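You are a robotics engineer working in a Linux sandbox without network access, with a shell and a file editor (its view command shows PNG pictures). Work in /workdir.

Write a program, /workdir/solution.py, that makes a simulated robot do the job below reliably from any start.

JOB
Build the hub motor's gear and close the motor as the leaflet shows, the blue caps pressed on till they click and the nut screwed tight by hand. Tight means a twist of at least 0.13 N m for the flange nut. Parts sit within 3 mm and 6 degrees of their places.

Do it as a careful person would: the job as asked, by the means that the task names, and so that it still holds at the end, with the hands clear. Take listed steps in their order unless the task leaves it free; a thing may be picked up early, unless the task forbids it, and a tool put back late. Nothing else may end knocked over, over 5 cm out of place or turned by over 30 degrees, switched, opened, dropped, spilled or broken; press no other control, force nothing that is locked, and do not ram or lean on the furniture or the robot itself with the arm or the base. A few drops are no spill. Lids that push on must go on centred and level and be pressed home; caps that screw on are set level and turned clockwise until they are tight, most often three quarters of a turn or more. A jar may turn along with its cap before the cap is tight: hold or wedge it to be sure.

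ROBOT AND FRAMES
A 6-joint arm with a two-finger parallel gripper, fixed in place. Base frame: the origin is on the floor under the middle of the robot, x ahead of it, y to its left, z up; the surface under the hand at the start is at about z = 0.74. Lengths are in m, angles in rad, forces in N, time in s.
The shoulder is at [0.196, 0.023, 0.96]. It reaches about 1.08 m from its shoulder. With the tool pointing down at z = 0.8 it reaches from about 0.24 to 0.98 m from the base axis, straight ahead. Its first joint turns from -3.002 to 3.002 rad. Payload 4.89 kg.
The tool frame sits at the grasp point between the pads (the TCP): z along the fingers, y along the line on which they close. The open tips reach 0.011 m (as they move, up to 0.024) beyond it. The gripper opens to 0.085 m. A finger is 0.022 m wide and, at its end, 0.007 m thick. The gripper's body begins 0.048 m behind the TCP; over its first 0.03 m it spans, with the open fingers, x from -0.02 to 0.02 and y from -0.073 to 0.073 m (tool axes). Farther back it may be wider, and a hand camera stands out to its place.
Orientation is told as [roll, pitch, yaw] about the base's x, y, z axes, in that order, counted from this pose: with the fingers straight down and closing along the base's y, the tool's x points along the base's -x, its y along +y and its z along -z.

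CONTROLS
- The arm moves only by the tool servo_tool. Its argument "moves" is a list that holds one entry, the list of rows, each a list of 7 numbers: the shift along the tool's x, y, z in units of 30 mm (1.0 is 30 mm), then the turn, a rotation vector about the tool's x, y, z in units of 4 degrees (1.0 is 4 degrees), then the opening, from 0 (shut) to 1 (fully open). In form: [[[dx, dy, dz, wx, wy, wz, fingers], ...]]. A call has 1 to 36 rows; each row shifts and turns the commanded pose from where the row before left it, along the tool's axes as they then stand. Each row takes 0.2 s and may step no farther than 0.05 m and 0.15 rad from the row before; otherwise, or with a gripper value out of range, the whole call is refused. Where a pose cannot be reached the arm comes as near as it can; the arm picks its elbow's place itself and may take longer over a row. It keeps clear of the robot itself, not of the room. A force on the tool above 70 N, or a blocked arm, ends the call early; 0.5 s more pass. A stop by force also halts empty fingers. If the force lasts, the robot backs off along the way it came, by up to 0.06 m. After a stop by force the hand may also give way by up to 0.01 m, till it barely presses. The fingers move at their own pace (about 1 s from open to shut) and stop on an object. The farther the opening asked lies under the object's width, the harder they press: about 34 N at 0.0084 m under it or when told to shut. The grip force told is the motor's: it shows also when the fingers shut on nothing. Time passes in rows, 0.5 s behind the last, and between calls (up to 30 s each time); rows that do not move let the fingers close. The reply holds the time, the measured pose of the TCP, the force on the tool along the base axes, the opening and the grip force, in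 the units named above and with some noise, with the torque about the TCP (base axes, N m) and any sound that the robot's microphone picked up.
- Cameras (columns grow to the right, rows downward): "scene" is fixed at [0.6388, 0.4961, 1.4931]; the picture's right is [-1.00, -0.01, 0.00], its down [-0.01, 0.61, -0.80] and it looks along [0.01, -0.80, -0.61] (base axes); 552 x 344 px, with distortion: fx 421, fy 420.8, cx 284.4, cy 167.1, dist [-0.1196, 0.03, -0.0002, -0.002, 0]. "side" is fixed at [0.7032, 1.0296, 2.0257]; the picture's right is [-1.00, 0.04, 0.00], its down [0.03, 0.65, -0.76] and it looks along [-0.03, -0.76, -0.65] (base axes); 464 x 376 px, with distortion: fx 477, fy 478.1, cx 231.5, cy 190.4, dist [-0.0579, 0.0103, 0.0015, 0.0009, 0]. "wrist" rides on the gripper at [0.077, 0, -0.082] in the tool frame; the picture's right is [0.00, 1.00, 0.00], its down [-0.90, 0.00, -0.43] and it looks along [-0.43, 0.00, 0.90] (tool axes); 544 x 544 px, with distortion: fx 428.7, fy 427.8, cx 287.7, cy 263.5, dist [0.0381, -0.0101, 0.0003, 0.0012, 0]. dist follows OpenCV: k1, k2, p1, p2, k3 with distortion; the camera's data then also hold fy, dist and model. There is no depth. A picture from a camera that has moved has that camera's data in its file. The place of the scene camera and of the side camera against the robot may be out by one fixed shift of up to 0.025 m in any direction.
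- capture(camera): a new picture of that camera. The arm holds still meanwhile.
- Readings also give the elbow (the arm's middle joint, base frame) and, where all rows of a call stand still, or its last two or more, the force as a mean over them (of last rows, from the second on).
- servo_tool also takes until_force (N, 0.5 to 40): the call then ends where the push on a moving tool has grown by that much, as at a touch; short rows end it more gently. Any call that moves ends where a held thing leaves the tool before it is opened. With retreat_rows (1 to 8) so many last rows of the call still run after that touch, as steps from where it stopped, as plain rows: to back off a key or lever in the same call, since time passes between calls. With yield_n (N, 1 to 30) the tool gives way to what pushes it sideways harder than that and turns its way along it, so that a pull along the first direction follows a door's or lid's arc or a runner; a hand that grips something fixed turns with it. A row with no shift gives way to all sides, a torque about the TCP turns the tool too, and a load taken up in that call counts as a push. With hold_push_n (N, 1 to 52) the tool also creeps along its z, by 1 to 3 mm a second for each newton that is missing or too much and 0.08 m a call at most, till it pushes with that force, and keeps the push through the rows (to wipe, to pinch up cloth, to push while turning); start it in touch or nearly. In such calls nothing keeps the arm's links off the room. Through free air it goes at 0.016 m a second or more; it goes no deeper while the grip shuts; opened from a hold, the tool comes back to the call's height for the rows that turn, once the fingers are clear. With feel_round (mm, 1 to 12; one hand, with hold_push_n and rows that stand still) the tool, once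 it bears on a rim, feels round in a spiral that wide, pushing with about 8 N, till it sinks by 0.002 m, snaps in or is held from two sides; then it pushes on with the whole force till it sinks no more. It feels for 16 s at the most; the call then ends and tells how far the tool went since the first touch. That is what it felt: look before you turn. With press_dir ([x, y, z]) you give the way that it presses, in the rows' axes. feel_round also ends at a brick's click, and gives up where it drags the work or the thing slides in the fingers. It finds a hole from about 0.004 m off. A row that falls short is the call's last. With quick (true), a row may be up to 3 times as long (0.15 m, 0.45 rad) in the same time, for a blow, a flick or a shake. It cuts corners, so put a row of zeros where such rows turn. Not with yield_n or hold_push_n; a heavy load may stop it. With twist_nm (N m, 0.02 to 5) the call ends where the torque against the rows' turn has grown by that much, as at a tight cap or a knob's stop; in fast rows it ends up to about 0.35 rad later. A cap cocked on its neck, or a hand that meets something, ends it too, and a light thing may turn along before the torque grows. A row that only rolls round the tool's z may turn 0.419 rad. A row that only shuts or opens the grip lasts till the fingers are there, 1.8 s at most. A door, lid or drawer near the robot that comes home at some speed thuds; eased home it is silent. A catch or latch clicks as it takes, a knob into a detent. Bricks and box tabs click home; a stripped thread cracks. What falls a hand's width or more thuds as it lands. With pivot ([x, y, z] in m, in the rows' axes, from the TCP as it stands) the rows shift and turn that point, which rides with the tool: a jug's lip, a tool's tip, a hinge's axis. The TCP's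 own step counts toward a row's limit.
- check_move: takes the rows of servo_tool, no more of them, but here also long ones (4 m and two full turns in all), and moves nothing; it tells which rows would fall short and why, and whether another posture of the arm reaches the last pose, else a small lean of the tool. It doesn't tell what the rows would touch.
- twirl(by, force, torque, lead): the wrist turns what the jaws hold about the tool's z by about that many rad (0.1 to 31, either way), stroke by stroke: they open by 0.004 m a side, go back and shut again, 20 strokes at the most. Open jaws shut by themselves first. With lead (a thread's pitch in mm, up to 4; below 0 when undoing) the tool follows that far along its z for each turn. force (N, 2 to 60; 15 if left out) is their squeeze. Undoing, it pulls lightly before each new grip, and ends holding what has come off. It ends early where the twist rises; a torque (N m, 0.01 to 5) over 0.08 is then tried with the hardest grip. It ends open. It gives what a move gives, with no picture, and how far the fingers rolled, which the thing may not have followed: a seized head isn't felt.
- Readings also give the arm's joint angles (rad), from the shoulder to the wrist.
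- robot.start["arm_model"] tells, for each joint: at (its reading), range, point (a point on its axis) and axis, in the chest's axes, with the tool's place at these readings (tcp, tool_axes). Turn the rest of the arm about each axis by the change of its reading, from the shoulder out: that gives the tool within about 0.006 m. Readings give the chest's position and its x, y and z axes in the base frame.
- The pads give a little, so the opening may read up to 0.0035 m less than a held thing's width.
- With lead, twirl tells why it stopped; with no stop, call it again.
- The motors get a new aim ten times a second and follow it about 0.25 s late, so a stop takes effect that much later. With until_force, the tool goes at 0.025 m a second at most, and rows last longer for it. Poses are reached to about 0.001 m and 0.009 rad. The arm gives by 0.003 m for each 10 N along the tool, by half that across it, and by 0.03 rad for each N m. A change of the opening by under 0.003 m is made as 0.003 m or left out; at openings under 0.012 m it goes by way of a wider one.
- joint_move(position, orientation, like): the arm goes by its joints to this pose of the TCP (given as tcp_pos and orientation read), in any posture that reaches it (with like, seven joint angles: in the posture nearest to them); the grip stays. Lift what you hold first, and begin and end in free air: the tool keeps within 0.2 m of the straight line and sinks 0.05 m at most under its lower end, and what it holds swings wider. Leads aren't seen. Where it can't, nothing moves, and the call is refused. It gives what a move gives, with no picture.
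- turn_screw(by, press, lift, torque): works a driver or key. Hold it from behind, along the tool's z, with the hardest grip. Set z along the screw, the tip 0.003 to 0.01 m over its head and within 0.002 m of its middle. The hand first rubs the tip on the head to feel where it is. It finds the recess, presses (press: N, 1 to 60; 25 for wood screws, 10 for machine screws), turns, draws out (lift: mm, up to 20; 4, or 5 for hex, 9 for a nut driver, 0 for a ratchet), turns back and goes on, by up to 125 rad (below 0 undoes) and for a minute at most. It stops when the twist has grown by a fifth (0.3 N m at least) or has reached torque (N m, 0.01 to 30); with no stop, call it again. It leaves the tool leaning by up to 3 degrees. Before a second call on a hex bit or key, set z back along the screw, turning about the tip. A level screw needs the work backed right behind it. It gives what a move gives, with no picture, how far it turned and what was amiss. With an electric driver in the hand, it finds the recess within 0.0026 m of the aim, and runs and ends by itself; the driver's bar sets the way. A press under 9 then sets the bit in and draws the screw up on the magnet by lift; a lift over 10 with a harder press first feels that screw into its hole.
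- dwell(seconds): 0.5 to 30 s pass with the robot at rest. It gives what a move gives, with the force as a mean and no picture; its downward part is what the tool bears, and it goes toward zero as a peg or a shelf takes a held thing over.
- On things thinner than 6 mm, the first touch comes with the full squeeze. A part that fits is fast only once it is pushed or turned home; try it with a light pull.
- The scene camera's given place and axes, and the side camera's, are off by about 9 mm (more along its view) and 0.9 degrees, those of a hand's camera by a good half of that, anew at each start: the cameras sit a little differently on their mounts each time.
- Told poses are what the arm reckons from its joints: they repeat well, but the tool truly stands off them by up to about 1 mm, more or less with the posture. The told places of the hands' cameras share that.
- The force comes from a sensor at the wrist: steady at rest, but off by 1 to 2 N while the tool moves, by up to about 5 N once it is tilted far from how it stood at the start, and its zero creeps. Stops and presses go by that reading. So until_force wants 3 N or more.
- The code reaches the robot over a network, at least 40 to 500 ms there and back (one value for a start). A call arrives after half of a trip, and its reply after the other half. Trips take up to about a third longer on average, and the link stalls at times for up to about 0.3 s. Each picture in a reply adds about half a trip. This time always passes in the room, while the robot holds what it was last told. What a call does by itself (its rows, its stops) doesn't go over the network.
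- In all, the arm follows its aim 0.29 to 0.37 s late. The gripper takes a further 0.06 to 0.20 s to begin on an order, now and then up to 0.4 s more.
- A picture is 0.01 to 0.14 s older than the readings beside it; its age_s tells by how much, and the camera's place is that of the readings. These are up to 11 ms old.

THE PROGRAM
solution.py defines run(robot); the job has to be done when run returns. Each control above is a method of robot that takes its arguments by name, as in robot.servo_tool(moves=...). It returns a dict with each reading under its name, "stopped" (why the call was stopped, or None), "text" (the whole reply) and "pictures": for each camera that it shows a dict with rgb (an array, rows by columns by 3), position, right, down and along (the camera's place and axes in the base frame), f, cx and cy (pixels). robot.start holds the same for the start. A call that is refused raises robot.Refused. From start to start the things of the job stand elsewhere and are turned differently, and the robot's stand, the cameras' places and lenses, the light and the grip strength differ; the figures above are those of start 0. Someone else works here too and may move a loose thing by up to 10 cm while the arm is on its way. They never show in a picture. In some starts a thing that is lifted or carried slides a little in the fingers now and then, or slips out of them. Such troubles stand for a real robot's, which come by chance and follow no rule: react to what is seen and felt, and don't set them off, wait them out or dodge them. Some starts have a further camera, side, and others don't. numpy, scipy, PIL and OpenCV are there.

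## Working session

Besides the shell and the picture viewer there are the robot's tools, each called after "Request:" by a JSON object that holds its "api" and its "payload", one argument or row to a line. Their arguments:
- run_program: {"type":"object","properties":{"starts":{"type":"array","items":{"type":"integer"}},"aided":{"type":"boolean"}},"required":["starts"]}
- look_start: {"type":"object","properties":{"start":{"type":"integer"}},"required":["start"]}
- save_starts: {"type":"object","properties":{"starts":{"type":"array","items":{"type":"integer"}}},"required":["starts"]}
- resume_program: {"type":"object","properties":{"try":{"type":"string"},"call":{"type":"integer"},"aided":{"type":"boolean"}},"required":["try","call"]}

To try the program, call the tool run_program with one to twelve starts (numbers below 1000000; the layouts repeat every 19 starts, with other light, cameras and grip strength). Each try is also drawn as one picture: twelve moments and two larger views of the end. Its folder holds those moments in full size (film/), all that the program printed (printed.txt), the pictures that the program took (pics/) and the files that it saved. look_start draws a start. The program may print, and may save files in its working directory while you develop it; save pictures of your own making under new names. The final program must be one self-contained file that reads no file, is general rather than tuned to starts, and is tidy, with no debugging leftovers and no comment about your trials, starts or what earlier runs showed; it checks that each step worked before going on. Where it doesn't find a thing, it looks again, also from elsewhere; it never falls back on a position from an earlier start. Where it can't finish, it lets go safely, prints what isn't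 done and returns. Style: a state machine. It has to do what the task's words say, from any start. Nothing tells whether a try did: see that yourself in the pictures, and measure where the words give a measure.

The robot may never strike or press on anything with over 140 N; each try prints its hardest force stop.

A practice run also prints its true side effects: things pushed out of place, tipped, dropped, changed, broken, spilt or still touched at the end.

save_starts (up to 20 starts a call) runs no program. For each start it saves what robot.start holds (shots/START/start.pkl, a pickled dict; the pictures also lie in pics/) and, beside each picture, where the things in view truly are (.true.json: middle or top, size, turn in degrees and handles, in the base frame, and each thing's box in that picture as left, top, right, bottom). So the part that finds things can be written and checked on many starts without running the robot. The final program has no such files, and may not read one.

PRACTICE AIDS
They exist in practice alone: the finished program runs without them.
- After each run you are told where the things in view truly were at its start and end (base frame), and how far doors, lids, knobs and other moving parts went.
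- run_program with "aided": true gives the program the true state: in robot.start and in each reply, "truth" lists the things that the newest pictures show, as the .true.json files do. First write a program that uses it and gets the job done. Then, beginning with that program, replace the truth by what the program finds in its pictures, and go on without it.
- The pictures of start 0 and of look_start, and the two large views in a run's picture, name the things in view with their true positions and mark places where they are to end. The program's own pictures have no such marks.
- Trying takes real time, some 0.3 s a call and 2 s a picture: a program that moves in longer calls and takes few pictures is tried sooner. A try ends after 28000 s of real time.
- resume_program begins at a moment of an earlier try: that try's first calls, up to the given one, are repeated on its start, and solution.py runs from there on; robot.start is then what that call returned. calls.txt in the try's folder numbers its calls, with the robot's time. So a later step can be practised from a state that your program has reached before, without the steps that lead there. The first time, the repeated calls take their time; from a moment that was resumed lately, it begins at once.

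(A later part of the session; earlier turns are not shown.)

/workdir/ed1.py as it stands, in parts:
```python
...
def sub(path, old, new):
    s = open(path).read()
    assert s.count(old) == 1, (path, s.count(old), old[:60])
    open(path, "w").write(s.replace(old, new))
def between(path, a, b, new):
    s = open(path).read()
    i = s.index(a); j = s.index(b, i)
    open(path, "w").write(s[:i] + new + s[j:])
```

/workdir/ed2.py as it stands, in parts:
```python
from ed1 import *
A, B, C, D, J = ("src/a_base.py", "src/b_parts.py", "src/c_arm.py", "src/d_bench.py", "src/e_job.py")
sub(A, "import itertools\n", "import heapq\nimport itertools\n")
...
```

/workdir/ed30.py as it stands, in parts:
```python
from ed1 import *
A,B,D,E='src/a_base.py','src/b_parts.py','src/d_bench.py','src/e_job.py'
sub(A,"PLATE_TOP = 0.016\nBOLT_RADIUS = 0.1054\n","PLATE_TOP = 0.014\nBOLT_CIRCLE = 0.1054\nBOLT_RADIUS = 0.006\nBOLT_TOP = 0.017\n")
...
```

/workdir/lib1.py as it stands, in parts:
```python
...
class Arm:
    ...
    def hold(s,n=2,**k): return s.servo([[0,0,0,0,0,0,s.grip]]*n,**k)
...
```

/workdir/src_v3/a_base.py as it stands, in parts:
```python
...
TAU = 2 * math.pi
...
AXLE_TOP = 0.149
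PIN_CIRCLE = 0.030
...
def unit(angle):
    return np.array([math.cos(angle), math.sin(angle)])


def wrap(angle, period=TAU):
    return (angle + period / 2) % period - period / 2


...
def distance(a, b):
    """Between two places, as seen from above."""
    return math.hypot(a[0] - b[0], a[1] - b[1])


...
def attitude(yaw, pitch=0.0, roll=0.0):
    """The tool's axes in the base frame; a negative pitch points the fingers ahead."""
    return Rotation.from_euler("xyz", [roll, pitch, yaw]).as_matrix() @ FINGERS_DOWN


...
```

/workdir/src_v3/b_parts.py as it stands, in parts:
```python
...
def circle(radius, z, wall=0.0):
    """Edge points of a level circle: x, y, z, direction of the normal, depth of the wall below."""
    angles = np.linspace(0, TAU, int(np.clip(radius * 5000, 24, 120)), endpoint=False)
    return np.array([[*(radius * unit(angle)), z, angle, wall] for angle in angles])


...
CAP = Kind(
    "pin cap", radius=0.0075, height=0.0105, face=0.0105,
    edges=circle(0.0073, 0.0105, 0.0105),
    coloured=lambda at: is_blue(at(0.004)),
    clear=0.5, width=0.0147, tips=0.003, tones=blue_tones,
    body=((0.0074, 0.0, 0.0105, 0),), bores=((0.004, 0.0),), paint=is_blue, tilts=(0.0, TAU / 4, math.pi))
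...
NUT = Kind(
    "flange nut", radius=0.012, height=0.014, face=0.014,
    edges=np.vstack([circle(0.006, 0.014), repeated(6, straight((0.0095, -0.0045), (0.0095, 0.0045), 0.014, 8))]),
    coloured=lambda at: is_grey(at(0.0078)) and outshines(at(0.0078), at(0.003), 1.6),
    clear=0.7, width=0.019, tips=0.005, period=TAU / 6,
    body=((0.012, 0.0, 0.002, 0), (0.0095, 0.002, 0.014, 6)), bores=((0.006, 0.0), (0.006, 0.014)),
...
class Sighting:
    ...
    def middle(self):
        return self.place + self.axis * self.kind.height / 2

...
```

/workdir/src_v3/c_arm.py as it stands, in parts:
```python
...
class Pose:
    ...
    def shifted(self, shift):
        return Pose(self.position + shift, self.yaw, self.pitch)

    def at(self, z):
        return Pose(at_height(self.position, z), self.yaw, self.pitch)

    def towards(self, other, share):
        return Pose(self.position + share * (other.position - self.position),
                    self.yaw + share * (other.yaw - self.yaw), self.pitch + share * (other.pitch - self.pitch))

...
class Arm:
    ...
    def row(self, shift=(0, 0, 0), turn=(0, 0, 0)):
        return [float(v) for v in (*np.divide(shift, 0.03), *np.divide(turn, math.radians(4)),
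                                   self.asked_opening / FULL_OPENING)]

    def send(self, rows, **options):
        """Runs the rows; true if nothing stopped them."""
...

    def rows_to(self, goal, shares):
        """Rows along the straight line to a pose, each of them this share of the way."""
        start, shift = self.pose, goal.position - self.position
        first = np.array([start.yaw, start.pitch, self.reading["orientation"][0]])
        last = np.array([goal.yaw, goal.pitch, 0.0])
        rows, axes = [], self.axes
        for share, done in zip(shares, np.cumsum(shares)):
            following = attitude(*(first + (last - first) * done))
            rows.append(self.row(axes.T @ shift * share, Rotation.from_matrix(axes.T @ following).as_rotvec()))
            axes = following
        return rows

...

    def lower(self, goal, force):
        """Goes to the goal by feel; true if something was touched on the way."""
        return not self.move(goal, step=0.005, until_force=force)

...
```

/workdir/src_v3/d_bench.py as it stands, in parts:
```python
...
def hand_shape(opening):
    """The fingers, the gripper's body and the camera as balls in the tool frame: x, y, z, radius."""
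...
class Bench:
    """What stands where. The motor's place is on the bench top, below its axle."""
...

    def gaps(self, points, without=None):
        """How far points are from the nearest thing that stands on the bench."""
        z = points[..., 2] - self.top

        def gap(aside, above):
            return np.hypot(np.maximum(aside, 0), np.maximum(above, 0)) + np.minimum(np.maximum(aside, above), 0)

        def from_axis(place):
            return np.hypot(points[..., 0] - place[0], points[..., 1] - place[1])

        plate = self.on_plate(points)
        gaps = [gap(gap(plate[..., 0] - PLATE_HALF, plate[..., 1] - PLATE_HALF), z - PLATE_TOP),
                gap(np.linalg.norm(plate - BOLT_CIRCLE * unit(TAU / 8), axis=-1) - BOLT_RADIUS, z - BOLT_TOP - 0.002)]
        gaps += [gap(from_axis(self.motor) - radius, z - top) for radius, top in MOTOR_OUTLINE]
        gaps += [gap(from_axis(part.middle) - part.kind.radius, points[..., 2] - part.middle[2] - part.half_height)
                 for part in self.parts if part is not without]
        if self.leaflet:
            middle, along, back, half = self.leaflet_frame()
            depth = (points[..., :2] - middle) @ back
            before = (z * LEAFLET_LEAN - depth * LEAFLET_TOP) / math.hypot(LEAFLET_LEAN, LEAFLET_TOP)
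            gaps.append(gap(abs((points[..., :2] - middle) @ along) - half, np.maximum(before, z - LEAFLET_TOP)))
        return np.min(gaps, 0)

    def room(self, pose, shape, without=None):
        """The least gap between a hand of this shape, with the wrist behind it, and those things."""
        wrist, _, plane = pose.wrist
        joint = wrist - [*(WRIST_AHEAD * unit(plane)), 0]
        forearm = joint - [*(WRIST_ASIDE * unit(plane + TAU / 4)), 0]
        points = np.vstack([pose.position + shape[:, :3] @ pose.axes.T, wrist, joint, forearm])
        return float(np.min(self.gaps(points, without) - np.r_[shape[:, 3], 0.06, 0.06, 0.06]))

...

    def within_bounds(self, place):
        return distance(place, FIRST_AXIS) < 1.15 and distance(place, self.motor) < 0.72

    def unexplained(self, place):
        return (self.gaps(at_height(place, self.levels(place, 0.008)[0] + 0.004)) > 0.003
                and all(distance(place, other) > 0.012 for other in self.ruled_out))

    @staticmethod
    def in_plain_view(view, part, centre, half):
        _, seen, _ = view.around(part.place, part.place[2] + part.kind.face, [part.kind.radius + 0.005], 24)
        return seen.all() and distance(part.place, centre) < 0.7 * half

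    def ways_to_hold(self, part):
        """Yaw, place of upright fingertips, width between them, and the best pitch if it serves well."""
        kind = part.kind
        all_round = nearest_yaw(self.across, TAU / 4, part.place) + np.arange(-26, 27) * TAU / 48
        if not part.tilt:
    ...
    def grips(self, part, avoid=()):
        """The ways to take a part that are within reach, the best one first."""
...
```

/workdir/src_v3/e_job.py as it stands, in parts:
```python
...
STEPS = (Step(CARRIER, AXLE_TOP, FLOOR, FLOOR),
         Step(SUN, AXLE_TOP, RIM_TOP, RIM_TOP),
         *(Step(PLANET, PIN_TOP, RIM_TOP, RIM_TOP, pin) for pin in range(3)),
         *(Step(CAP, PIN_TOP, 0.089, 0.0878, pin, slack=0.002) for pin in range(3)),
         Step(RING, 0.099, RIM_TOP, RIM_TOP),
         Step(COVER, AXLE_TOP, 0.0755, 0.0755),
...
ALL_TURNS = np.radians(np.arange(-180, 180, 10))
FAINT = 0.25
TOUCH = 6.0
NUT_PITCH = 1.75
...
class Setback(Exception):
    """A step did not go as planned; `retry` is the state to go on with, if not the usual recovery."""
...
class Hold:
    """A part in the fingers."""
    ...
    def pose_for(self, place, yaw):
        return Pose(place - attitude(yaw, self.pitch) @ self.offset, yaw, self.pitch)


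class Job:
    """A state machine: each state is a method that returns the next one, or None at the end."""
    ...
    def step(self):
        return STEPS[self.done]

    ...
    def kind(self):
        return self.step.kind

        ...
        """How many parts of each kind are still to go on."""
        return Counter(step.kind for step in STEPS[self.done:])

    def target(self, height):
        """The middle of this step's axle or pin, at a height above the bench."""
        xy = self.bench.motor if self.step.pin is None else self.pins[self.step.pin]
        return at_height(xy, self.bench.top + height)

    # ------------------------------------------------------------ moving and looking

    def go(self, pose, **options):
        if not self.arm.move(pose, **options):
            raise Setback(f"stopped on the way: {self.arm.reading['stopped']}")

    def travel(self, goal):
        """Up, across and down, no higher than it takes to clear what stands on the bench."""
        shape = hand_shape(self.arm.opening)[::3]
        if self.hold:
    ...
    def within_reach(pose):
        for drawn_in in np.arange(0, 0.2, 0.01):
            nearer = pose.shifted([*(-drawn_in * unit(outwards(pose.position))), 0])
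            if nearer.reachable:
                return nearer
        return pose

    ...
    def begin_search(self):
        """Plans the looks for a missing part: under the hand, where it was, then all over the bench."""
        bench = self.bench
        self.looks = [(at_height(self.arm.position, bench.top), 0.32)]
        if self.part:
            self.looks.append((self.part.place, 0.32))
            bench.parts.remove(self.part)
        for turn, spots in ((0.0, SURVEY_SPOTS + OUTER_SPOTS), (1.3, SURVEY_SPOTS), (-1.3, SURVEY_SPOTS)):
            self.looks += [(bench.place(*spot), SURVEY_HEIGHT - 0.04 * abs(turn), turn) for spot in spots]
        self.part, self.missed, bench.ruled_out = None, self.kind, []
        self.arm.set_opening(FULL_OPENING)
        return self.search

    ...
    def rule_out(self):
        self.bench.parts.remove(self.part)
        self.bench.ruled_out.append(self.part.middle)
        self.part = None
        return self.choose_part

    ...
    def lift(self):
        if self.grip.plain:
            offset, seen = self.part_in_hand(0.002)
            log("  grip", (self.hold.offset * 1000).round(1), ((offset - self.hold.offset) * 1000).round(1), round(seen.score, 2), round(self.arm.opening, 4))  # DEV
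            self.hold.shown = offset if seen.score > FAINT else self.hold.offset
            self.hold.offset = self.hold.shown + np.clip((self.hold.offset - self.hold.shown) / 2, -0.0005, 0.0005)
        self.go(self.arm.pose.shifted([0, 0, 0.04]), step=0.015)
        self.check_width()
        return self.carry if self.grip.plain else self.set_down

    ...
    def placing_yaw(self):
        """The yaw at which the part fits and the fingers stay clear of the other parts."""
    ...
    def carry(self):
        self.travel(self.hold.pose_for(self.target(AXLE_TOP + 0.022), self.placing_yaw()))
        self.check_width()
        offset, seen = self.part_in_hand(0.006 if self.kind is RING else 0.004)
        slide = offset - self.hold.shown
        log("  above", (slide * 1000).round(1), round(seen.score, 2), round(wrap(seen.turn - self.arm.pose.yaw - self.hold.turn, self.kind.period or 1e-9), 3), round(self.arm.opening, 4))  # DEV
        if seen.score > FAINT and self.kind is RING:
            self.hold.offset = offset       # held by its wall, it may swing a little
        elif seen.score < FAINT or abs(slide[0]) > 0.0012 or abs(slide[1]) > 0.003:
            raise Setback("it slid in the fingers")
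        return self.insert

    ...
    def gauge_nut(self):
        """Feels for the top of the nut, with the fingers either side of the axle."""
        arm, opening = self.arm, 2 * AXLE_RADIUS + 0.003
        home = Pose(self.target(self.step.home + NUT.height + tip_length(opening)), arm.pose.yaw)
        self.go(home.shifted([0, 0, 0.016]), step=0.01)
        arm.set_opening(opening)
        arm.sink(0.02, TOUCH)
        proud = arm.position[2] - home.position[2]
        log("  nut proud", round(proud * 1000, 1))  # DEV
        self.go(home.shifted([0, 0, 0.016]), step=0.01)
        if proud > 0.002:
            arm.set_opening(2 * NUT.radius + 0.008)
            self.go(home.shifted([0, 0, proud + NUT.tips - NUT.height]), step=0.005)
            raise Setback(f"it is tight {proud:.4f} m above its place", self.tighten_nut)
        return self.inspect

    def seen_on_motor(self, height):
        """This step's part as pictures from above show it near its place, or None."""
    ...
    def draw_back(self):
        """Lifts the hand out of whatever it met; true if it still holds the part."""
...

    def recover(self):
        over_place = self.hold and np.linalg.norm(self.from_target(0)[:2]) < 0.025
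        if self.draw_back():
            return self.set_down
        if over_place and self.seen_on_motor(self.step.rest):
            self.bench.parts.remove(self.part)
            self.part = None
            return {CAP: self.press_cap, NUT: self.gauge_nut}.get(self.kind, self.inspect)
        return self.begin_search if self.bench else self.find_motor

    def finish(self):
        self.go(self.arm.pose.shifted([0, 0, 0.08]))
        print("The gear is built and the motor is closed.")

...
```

View /workdir/v/a.png

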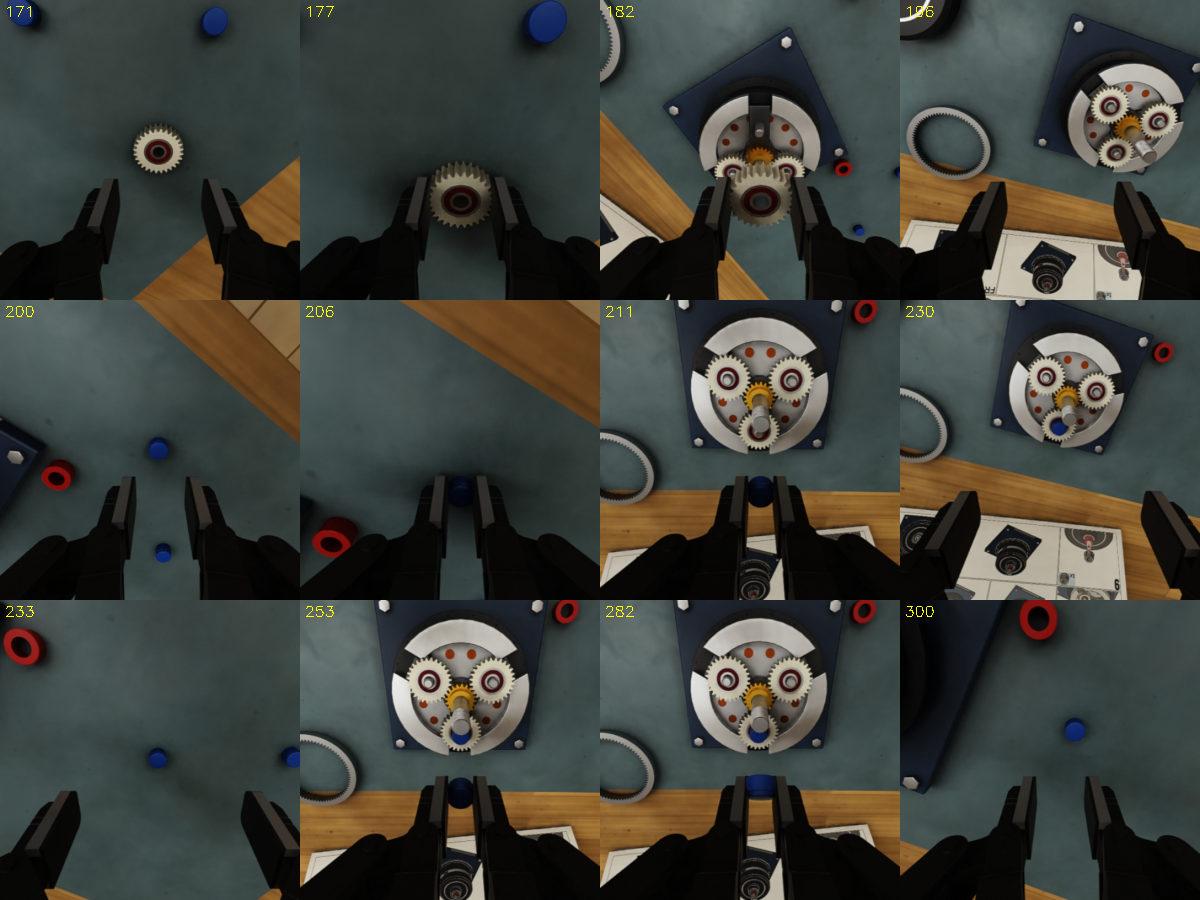

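```bash
cd /workdir && cp solution.py sol_029.py && cat > solution.py <<'E'
def run(robot):
    print(robot.start["text"][:700])
E
python3 - <<'E'
import glob,json,numpy as np
for s in (95,100):
    fs=sorted(glob.glob(f'runs/029_start{s}/pics/*_wrist.json'),key=lambda f:int(f.split('/')[-1].split('_')[0]))
    calls=[l.split() for l in open(f'runs/029_start{s}/calls.txt')]
    caps=[c for c in calls if c[3]=='capture']
    out=[]
    for f,c in zip(fs[1:],caps):
        j=json.load(open(f)); j=j.get('camera',j)
        out.append((int(c[0]),float(c[1]),np.round(j['position'],2).tolist()))
    print(s)
    for a,b in zip(out,out[1:]):
        if a[2][2]<0.86 and b[2][2]>1.04: print('  ',a,b,[round(float(y[1])-float(x[1]),1) for x,y in zip(calls[a[0]-1:b[0]-1],calls[a[0]:b[0]])])
E
```

```text
95
   (233, 439.9, [0.68, -0.13, 0.85]) (243, 458.0, [0.65, -0.23, 1.06]) [2.4, 2.5, 1.7, 1.3, 2.0, 2.5, 2.3, 1.7, 1.5, 0.2]
100
   (48, 89.5, [0.82, -0.16, 0.85]) (56, 104.2, [0.79, -0.2, 1.06]) [2.3, 1.8, 1.2, 2.0, 2.4, 2.2, 2.6, 0.2]
   (217, 397.9, [0.67, 0.08, 0.85]) (227, 419.4, [0.55, -0.12, 1.06]) [2.3, 2.4, 4.2, 1.2, 2.0, 2.4, 1.4, 4.0, 1.4, 0.2]
```

Request:
{"api": "resume_program", "payload": {
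  "try": "029_start92",
  "call": 186,
  "aided": true
}}

```text
start 92: the program ran to its end; ended at 362 s after 0 calls; force stops 0; side effects: none; picture: runs/030_start92/film.png
truly, at the start (base frame, m): planet carrier middle [0.856, 0.049, 0.754], turned -48.0 degrees; sun gear middle [0.814, -0.25, 0.751], turned -89.0 degrees; planet gear middle [0.846, -0.106, 0.746], turned 113.0 degrees; planet gear middle [0.91, -0.069, 0.746], turned 154.0 degrees; planet gear middle [0.949, -0.145, 0.746], turned 72.0 degrees; ring gear middle [0.632, -0.556, 0.746], turned -103.0 degrees; motor cover middle [0.453, -0.477, 0.763], turned -57.0 degrees; axle spacer middle [0.711, -0.208, 0.746], turned 151.0 degrees; pin cap middle [0.698, -0.127, 0.745], turned -98.0 degrees; pin cap middle [0.811, -0.136, 0.745], turned -50.0 degrees; pin cap middle [0.83, -0.025, 0.745], turned -4.0 degrees; flange nut middle [0.513, -0.282, 0.747], turned 38.0 degrees
truly, at the end (base frame, m): planet carrier middle [0.692, -0.338, 0.82], turned -135.0 degrees; sun gear middle [0.686, -0.332, 0.826], turned -103.0 degrees; planet gear middle [0.707, -0.353, 0.821], turned 76.0 degrees; planet gear middle [0.657, -0.34, 0.821], turned 178.0 degrees; planet gear middle [0.693, -0.303, 0.821], turned -25.0 degrees; ring gear middle [0.632, -0.556, 0.746], turned -103.0 degrees; motor cover middle [0.453, -0.477, 0.763], turned -57.0 degrees; axle spacer middle [0.711, -0.208, 0.746], turned 151.0 degrees; pin cap middle [0.707, -0.353, 0.833], turned -125.0 degrees; pin cap middle [0.811, -0.136, 0.745], turned -50.0 degrees; pin cap middle [0.83, -0.025, 0.745], turned -4.0 degrees; flange nut middle [0.513, -0.282, 0.747], turned 38.0 degrees; hub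 motor leaflet middle [0.916, -0.592, 0.873], turned -127.0 degrees
clock: 362.1
tcp_pos: [0.707, -0.3513, 0.8681]
orientation: [-0.005, -0.002, -0.757]
contact_force: [0.7, -0.5, 0.0]
mean force: [0.42, -0.34, 0.31]
ft_torque: [0.07, 0.12, -0.02]
gripper_width: 0.0
grip_force: 31.9
joint angles: [-0.679, 0.698, 0.0, 1.337, 2.037, 1.576, 0.08]
elbow: [0.2771, -0.1661, 1.2849]
joints allow a turn about the tool's z of: [2.967, -3.142]
chest position: [-0.0001, 0.0, 0.96]
chest axes: [[1.0, 0.0, 0.0], [0.0, 1.0, 0.0], [0.0, 0.0, 1.0]]
stopped in row 3: the held thing left the tool; the commanded pose is now the measured one
```

```bash
cd /workdir && cat > ed31.py <<'E'
from ed1 import *
C,D,E='src/c_arm.py','src/d_bench.py','src/e_job.py'
between(C,"    def rows_to(self, goal, shares):","    def lower(self, goal, force):",'''    def rows_through(self, poses):
        rows, position, axes = [], self.position, self.axes
        for pose in poses:
            turn = Rotation.from_matrix(axes.T @ pose.axes).as_rotvec()
            rows.append(self.row(axes.T @ (pose.position - position), turn))
            position, axes = pose.position, pose.axes
        return rows

    def can_reach(self, goal):
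        """Whether the arm gets down to this pose from above without meeting itself."""
        poses = [self.pose.towards(goal.shifted([0, 0, 0.06]), k / 7) for k in range(1, 8)]
        rows = self.rows_through(poses + [goal.shifted([0, 0, 0.03]), goal])
        rows_short = self.robot.check_move(moves=[rows])["text"].partition("(")[0]
        return not {"7", "8", "9"} & set(rows_short)

    def move(self, *route, step=0.035, **options):
        """Straight lines through these poses that start and end gently; true if nothing stopped them."""
        route = [self.pose, *route]
        lengths = [max(np.linalg.norm(b.position - a.position) / step,
                       math.hypot(b.yaw - a.yaw, b.pitch - a.pitch) / 0.125, 1e-6) for a, b in zip(route, route[1:])]
        pace = np.ones(math.ceil(sum(lengths)))
        if len(pace) > 2:
            pace = np.r_[0.4, pace, 0.4]
        marks = np.interp(np.cumsum(pace) / pace.sum(), np.cumsum([0, *lengths]) / sum(lengths), range(len(route)))
        legs = np.minimum(marks.astype(int), len(lengths) - 1)
        poses = [route[leg].towards(route[leg + 1], mark - leg) for leg, mark in zip(legs, marks)]
        return self.send(self.rows_through(poses) + [self.row()] * 2, **options)

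''')
sub(D,'''    def gaps(self, points, without=None):
        """How far points are from the nearest thing that stands on the bench."""''','''    def gaps(self, points, without=None, drift=0.0):
        """How far points are from the nearest thing on the bench, if loose parts have moved by `drift`."""''')
sub(D,'''        gaps += [gap(from_axis(part.middle) - part.kind.radius, points[..., 2] - part.middle[2] - part.half_height)
                 for part in self.parts if part is not without]''','''        gaps += [gap(from_axis(part.middle) - part.kind.radius - drift,
                     points[..., 2] - part.middle[2] - part.half_height) for part in self.parts if part is not without]''')
sub(D,"    def room(self, pose, shape, without=None):","    def room(self, pose, shape, without=None, drift=0.0):")
sub(D,"self.gaps(points, without) - np.r_","self.gaps(points, without, drift) - np.r_")
between(E,"    def go(self, pose, **options):","    @staticmethod\n    def within_reach",'''    def go(self, *route, **options):
        if not self.arm.move(*route, **options):
            raise Setback(f"stopped on the way: {self.arm.reading['stopped']}")

    def loaded_hand(self):
        """The hand's shape, with the foot of the part that it holds."""
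        shape = hand_shape(self.arm.opening)[::3]
        if not self.hold:
            return shape
        foot = self.hold.offset + circle(self.kind.radius, 0)[::4, :3] @ attitude(0, self.hold.pitch)
        return np.vstack([shape, np.c_[foot, np.zeros(len(foot))]])

    def travel(self, goal):
        """Up, across and down, no higher than it takes to clear what stands on the bench."""
        shape, start = self.loaded_hand(), self.arm.pose
        lowest = max(start.position[2], goal.position[2])
        for z in np.arange(lowest, max(lowest, self.bench.top + 0.4) + 0.01, 0.02):
            route = [start.at(z).towards(goal.at(z), share) for share in np.linspace(0, 1, 25)]
            if min(self.bench.room(pose, shape, self.part) for pose in route) > CLEARANCE:
                break
        if z > start.position[2] + 0.002:
            self.go(self.within_reach(start.at(z)))
        self.go(self.within_reach(goal.at(z)))
        if z > goal.position[2] + 0.002:
            self.go(goal)

    def travel_low(self, goal):
        """Stays near the bench and climbs late to a higher goal, so that a part that slips doesn't fall far."""
        shape, start = self.loaded_hand(), self.arm.pose
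        shares = np.linspace(0, 1, math.ceil(distance(start.position, goal.position) / 0.01) + 1)
        route = [start.towards(goal, share) for share in shares]
        heights = [next((z for z in np.arange(start.position[2], goal.position[2], 0.005)
                         if self.bench.room(pose.at(z), shape, self.part, DRIFT) > CLEARANCE), goal.position[2])
                   for pose in route[:-1]]
        heights = np.maximum.accumulate(heights + [goal.position[2]])
        for k in range(len(heights) - 1, 0, -1):
            heights[k - 1] = max(heights[k - 1], heights[k] - 0.015)
        route = [pose.at(z) for pose, z in zip(route, heights)]
        if all(pose.reachable and self.bench.room(pose, shape, self.part) > CLEARANCE for pose in route[1:]):
            self.go(*route)
        else:
            self.travel(goal)

''')
sub(E,"FAINT = 0.25\n","CLEARANCE = 0.018\nDRIFT = 0.1             # how far someone else may have moved a part\nFAINT = 0.25\n")
sub(E,"self.go(self.arm.pose.shifted([0, 0, 0.04]), step=0.015)","self.go(self.arm.pose.shifted([0, 0, 0.03]), step=0.015)")
sub(E,"self.travel(self.hold.pose_for(self.target(AXLE_TOP + 0.022), self.placing_yaw()))","self.travel_low(self.hold.pose_for(self.target(AXLE_TOP + 0.022), self.placing_yaw()))")
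between(E,"    def recover(self):","    def finish(self):",'''    def recover(self):
        at_motor = self.bench and distance(self.arm.position, self.bench.motor) < 0.09
        if self.draw_back():
            return self.set_down
        if at_motor and self.seen_on_motor(self.step.rest):
            self.forget_part()
            return {CAP: self.press_cap, NUT: self.gauge_nut}.get(self.kind, self.inspect)
        return self.begin_search if self.bench else self.find_motor

''')
sub(E,'''    # ------------------------------------------------------------ moving and looking
''','''    def forget_part(self):
        self.bench.parts = [part for part in self.bench.parts if part is not self.part]
        self.part = None

    # ------------------------------------------------------------ moving and looking
''')
sub(E,'''            self.looks.append((self.part.place, 0.32))
            bench.parts.remove(self.part)
''','''            self.looks.append((self.part.place, 0.32))
''')
sub(E,"        self.part, self.missed, bench.ruled_out = None, self.kind, []\n","        self.forget_part()\n        self.missed, bench.ruled_out = self.kind, []\n")
sub(E,'''        bench.parts.remove(self.part)
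        bench.parts.append(seen)
        self.part = seen
''','''        self.forget_part()
        self.part = seen
        bench.parts.append(seen)
''')
sub(E,'''        self.bench.parts.remove(self.part)
        self.bench.ruled_out.append(self.part.middle)
        self.part = None
''','''        self.bench.ruled_out.append(self.part.middle)
        self.forget_part()
''')
sub(E,'''        self.bench.parts.remove(self.part)
        self.part = None
        if self.kind is NUT:''','''        self.forget_part()
        if self.kind is NUT:''')
sub(E,'''        if proud > 0.002:
''','''        if proud < -0.002:
            raise Setback("it isn't felt on the axle", self.begin_search)
        if proud > 0.002:
''')
E
python3 ed31.py && ./build.sh && python3 chk.py; grep -h 'nut proud' runs/0*/log.txt | awk '{print $3}' | sort -n | uniq -c | tr '\n' ' '
```

```text
1585 solution.py
undefined set()
unused ['run'] []
self.? set()
long []
      1 -0.3       4 -0.1       1 0.0       4 0.1       4 0.2       7 0.3       3 0.4       4 0.5       2 0.7 
```

```bash
cd /workdir && cat > t32.py <<'E'
import time,numpy as np
exec(open('solution.py').read())
import matplotlib; 
E
python3 -c "import matplotlib" 2>&1 | tail -1; cat > t32.py <<'E'
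import time
exec(open('solution.py').read())
np.set_printoptions(precision=0,suppress=True,linewidth=170)
class FakeArm(Arm):
    def __init__(s,pose,op): s.p=pose; s.op=op; s.asked_opening=0
    position=property(lambda s:s.p.position); axes=property(lambda s:s.p.axes); pose=property(lambda s:s.p); opening=property(lambda s:s.op)
    def send(s,rows,**o):
        p,A=s.position.copy(),s.axes; P=[p.copy()]; AA=[A]
        for r in rows:
            assert np.linalg.norm(r[:3])*0.03<0.05 and np.linalg.norm(r[3:6])*np.radians(4)<0.15
            p=p+A@np.array(r[:3])*0.03; A=A@Rotation.from_rotvec(np.array(r[3:6])*np.radians(4)).as_matrix(); P.append(p); AA.append(A)
        P=np.array(P); foot=P+np.array(AA)@job.hold.offset
        print('  r',np.linalg.norm((foot-job.bench.motor)[:,:2],axis=1)*1000); print('  z',(foot[:,2]-0.74)*1000)
        s.p=Pose(P[-1],s.p.yaw,s.p.pitch); return True
job=Job.__new__(Job); motor=np.array([0.651,-0.296,0.74])
job.bench=Bench(motor,-0.78,-0.78,(np.array([1.034,-0.275]),np.array([0.7217,-0.557])))
job.pins=[motor[:2]+PIN_CIRCLE*unit(-0.78+k*TAU/3) for k in range(3)]
P={0:(0.863,-0.306),1:(0.593,-0.207),2:(0.793,-0.119),3:(0.824,0.052),4:(0.978,-0.149),5:(0.668,-0.151),6:(0.79,-0.042),7:(0.708,-0.083),8:(0.56,-0.473),9:(0.339,-0.587),10:(0.75,-0.347),11:(0.322,-0.355)}
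for done in range(12):
    job.done=done; job.bench.parts=[Sighting(STEPS[k].kind,np.array([*P[k],0.74]),0.3,1) for k in range(done,12)]
    job.part=job.bench.parts[0]; g=next(job.bench.grips(job.part))
    job.hold=Hold((job.part.place-g.pose.position)@g.pose.axes,wrap(0.3-g.pose.yaw,job.kind.period or TAU),g.pose.pitch,g.width)
    job.arm=FakeArm(g.pose.shifted([0,0,0.03]),g.width)
    goal=job.hold.pose_for(job.target(AXLE_TOP+0.022),job.placing_yaw())
    print(job.step,round(g.pose.yaw,2),round(goal.yaw,2)); t=time.time(); job.travel_low(goal); 
print(time.time()-t)
E
python3 t32.py
```

```text
ModuleNotFoundError: No module named 'matplotlib'
planet carrier 0.3 -0.78
  r [212. 203. 180. 163. 145. 128. 108.  88.  71.  50.  29.   8.   0.   0.   0.]
  z [ 30.  30.  32.  58.  84. 110. 125. 142. 166. 170. 170. 170. 171. 171. 171.]
sun gear -0.78 -0.46
  r [106. 106. 106.  99.  81.  56.  40.  12.   0.   0.   0.]
  z [ 30.  42.  72. 101. 123. 138. 163. 170. 171. 171. 171.]
planet gear 1 -0.13 -0.78
  r [227. 215. 184. 154. 136. 120. 104.  83.  61.  45.  30.  30.  30.  30.]
  z [ 30.  30.  30.  30.  53.  79. 105. 125. 140. 164. 170. 171. 171. 171.]
planet gear 2 0.01 -1.83
  r [389. 380. 357. 334. 312. 289. 266. 244. 221. 198. 176. 153. 134. 117.  99.  79.  57.  39.  30.  30.  30.]
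  z [ 30.  30.  30.  30.  30.  30.  30.  30.  30.  30.  30.  30.  52.  79. 106. 125. 139. 166. 171. 171. 171.]
planet gear 3 -0.13 0.27
  r [359. 345. 313. 280. 247. 215. 184. 156. 136. 109.  91.  63.  44.  17.  17.  30.  30.  30.]
  z [ 30.  30.  30.  30.  30.  30.  35.  48.  74.  91. 119. 132. 159. 170. 170. 171. 171. 171.]
pin cap 1 0.53 -0.78
  r [146. 140. 127. 113.  99.  85.  72.  58.  45.  33.  24.  21.  26.  30.  30.  30.]
  z [ 30.  36.  55.  77.  98. 117. 124. 128. 150. 166. 170. 170. 170. 171. 171. 171.]
pin cap 2 0.01 -1.83
  r [290. 283. 266. 250. 234. 217. 201. 184. 168. 151. 135. 118. 102.  85.  69.  53.  36.  30.  30.  30.]
  z [ 30.  30.  30.  30.  30.  30.  30.  30.  30.  30.  41.  67.  92. 116. 124. 135. 161. 171. 171. 171.]
pin cap 3 -0.13 0.27
  r [220. 208. 177. 146. 127. 111.  94.  73.  50.  34.  25.  30.  30.  30.]
  z [ 30.  30.  30.  30.  53.  79. 105. 125. 141. 164. 170. 171. 171. 171.]
ring gear -0.65 -1.3
  r [199. 188. 171. 154. 138. 115.  94.  77.  46.  13.   0.   0.   0.]
  z [ 30.  32.  56.  81. 106. 125. 143. 168. 170. 170. 171. 171. 171.]
motor cover -1.17 -0.46
  r [427. 414. 382. 351. 319. 288. 256. 224. 194. 176. 158. 141. 115.  95.  76.  44.  13.   0.   0.   0.]
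  z [ 30.  30.  30.  30.  30.  30.  30.  30.  34.  59.  86. 112. 125. 147. 170. 170. 170. 171. 171. 171.]
axle spacer -0.78 -0.46
  r [111. 111. 111.  97.  79.  55.  39.  12.   0.   0.   0.]
  z [ 30.  42.  72.  98. 122. 136. 162. 170. 171. 171. 171.]
flange nut -0.75 -0.46
  r [334. 322. 290. 258. 227. 195. 163. 137. 119. 102.  84.  57.  40.  13.   0.   0.   0.]
  z [ 30.  30.  30.  30.  30.  30.  30.  41.  68.  94. 120. 133. 159. 170. 171. 171. 171.]
0.05816936492919922
```

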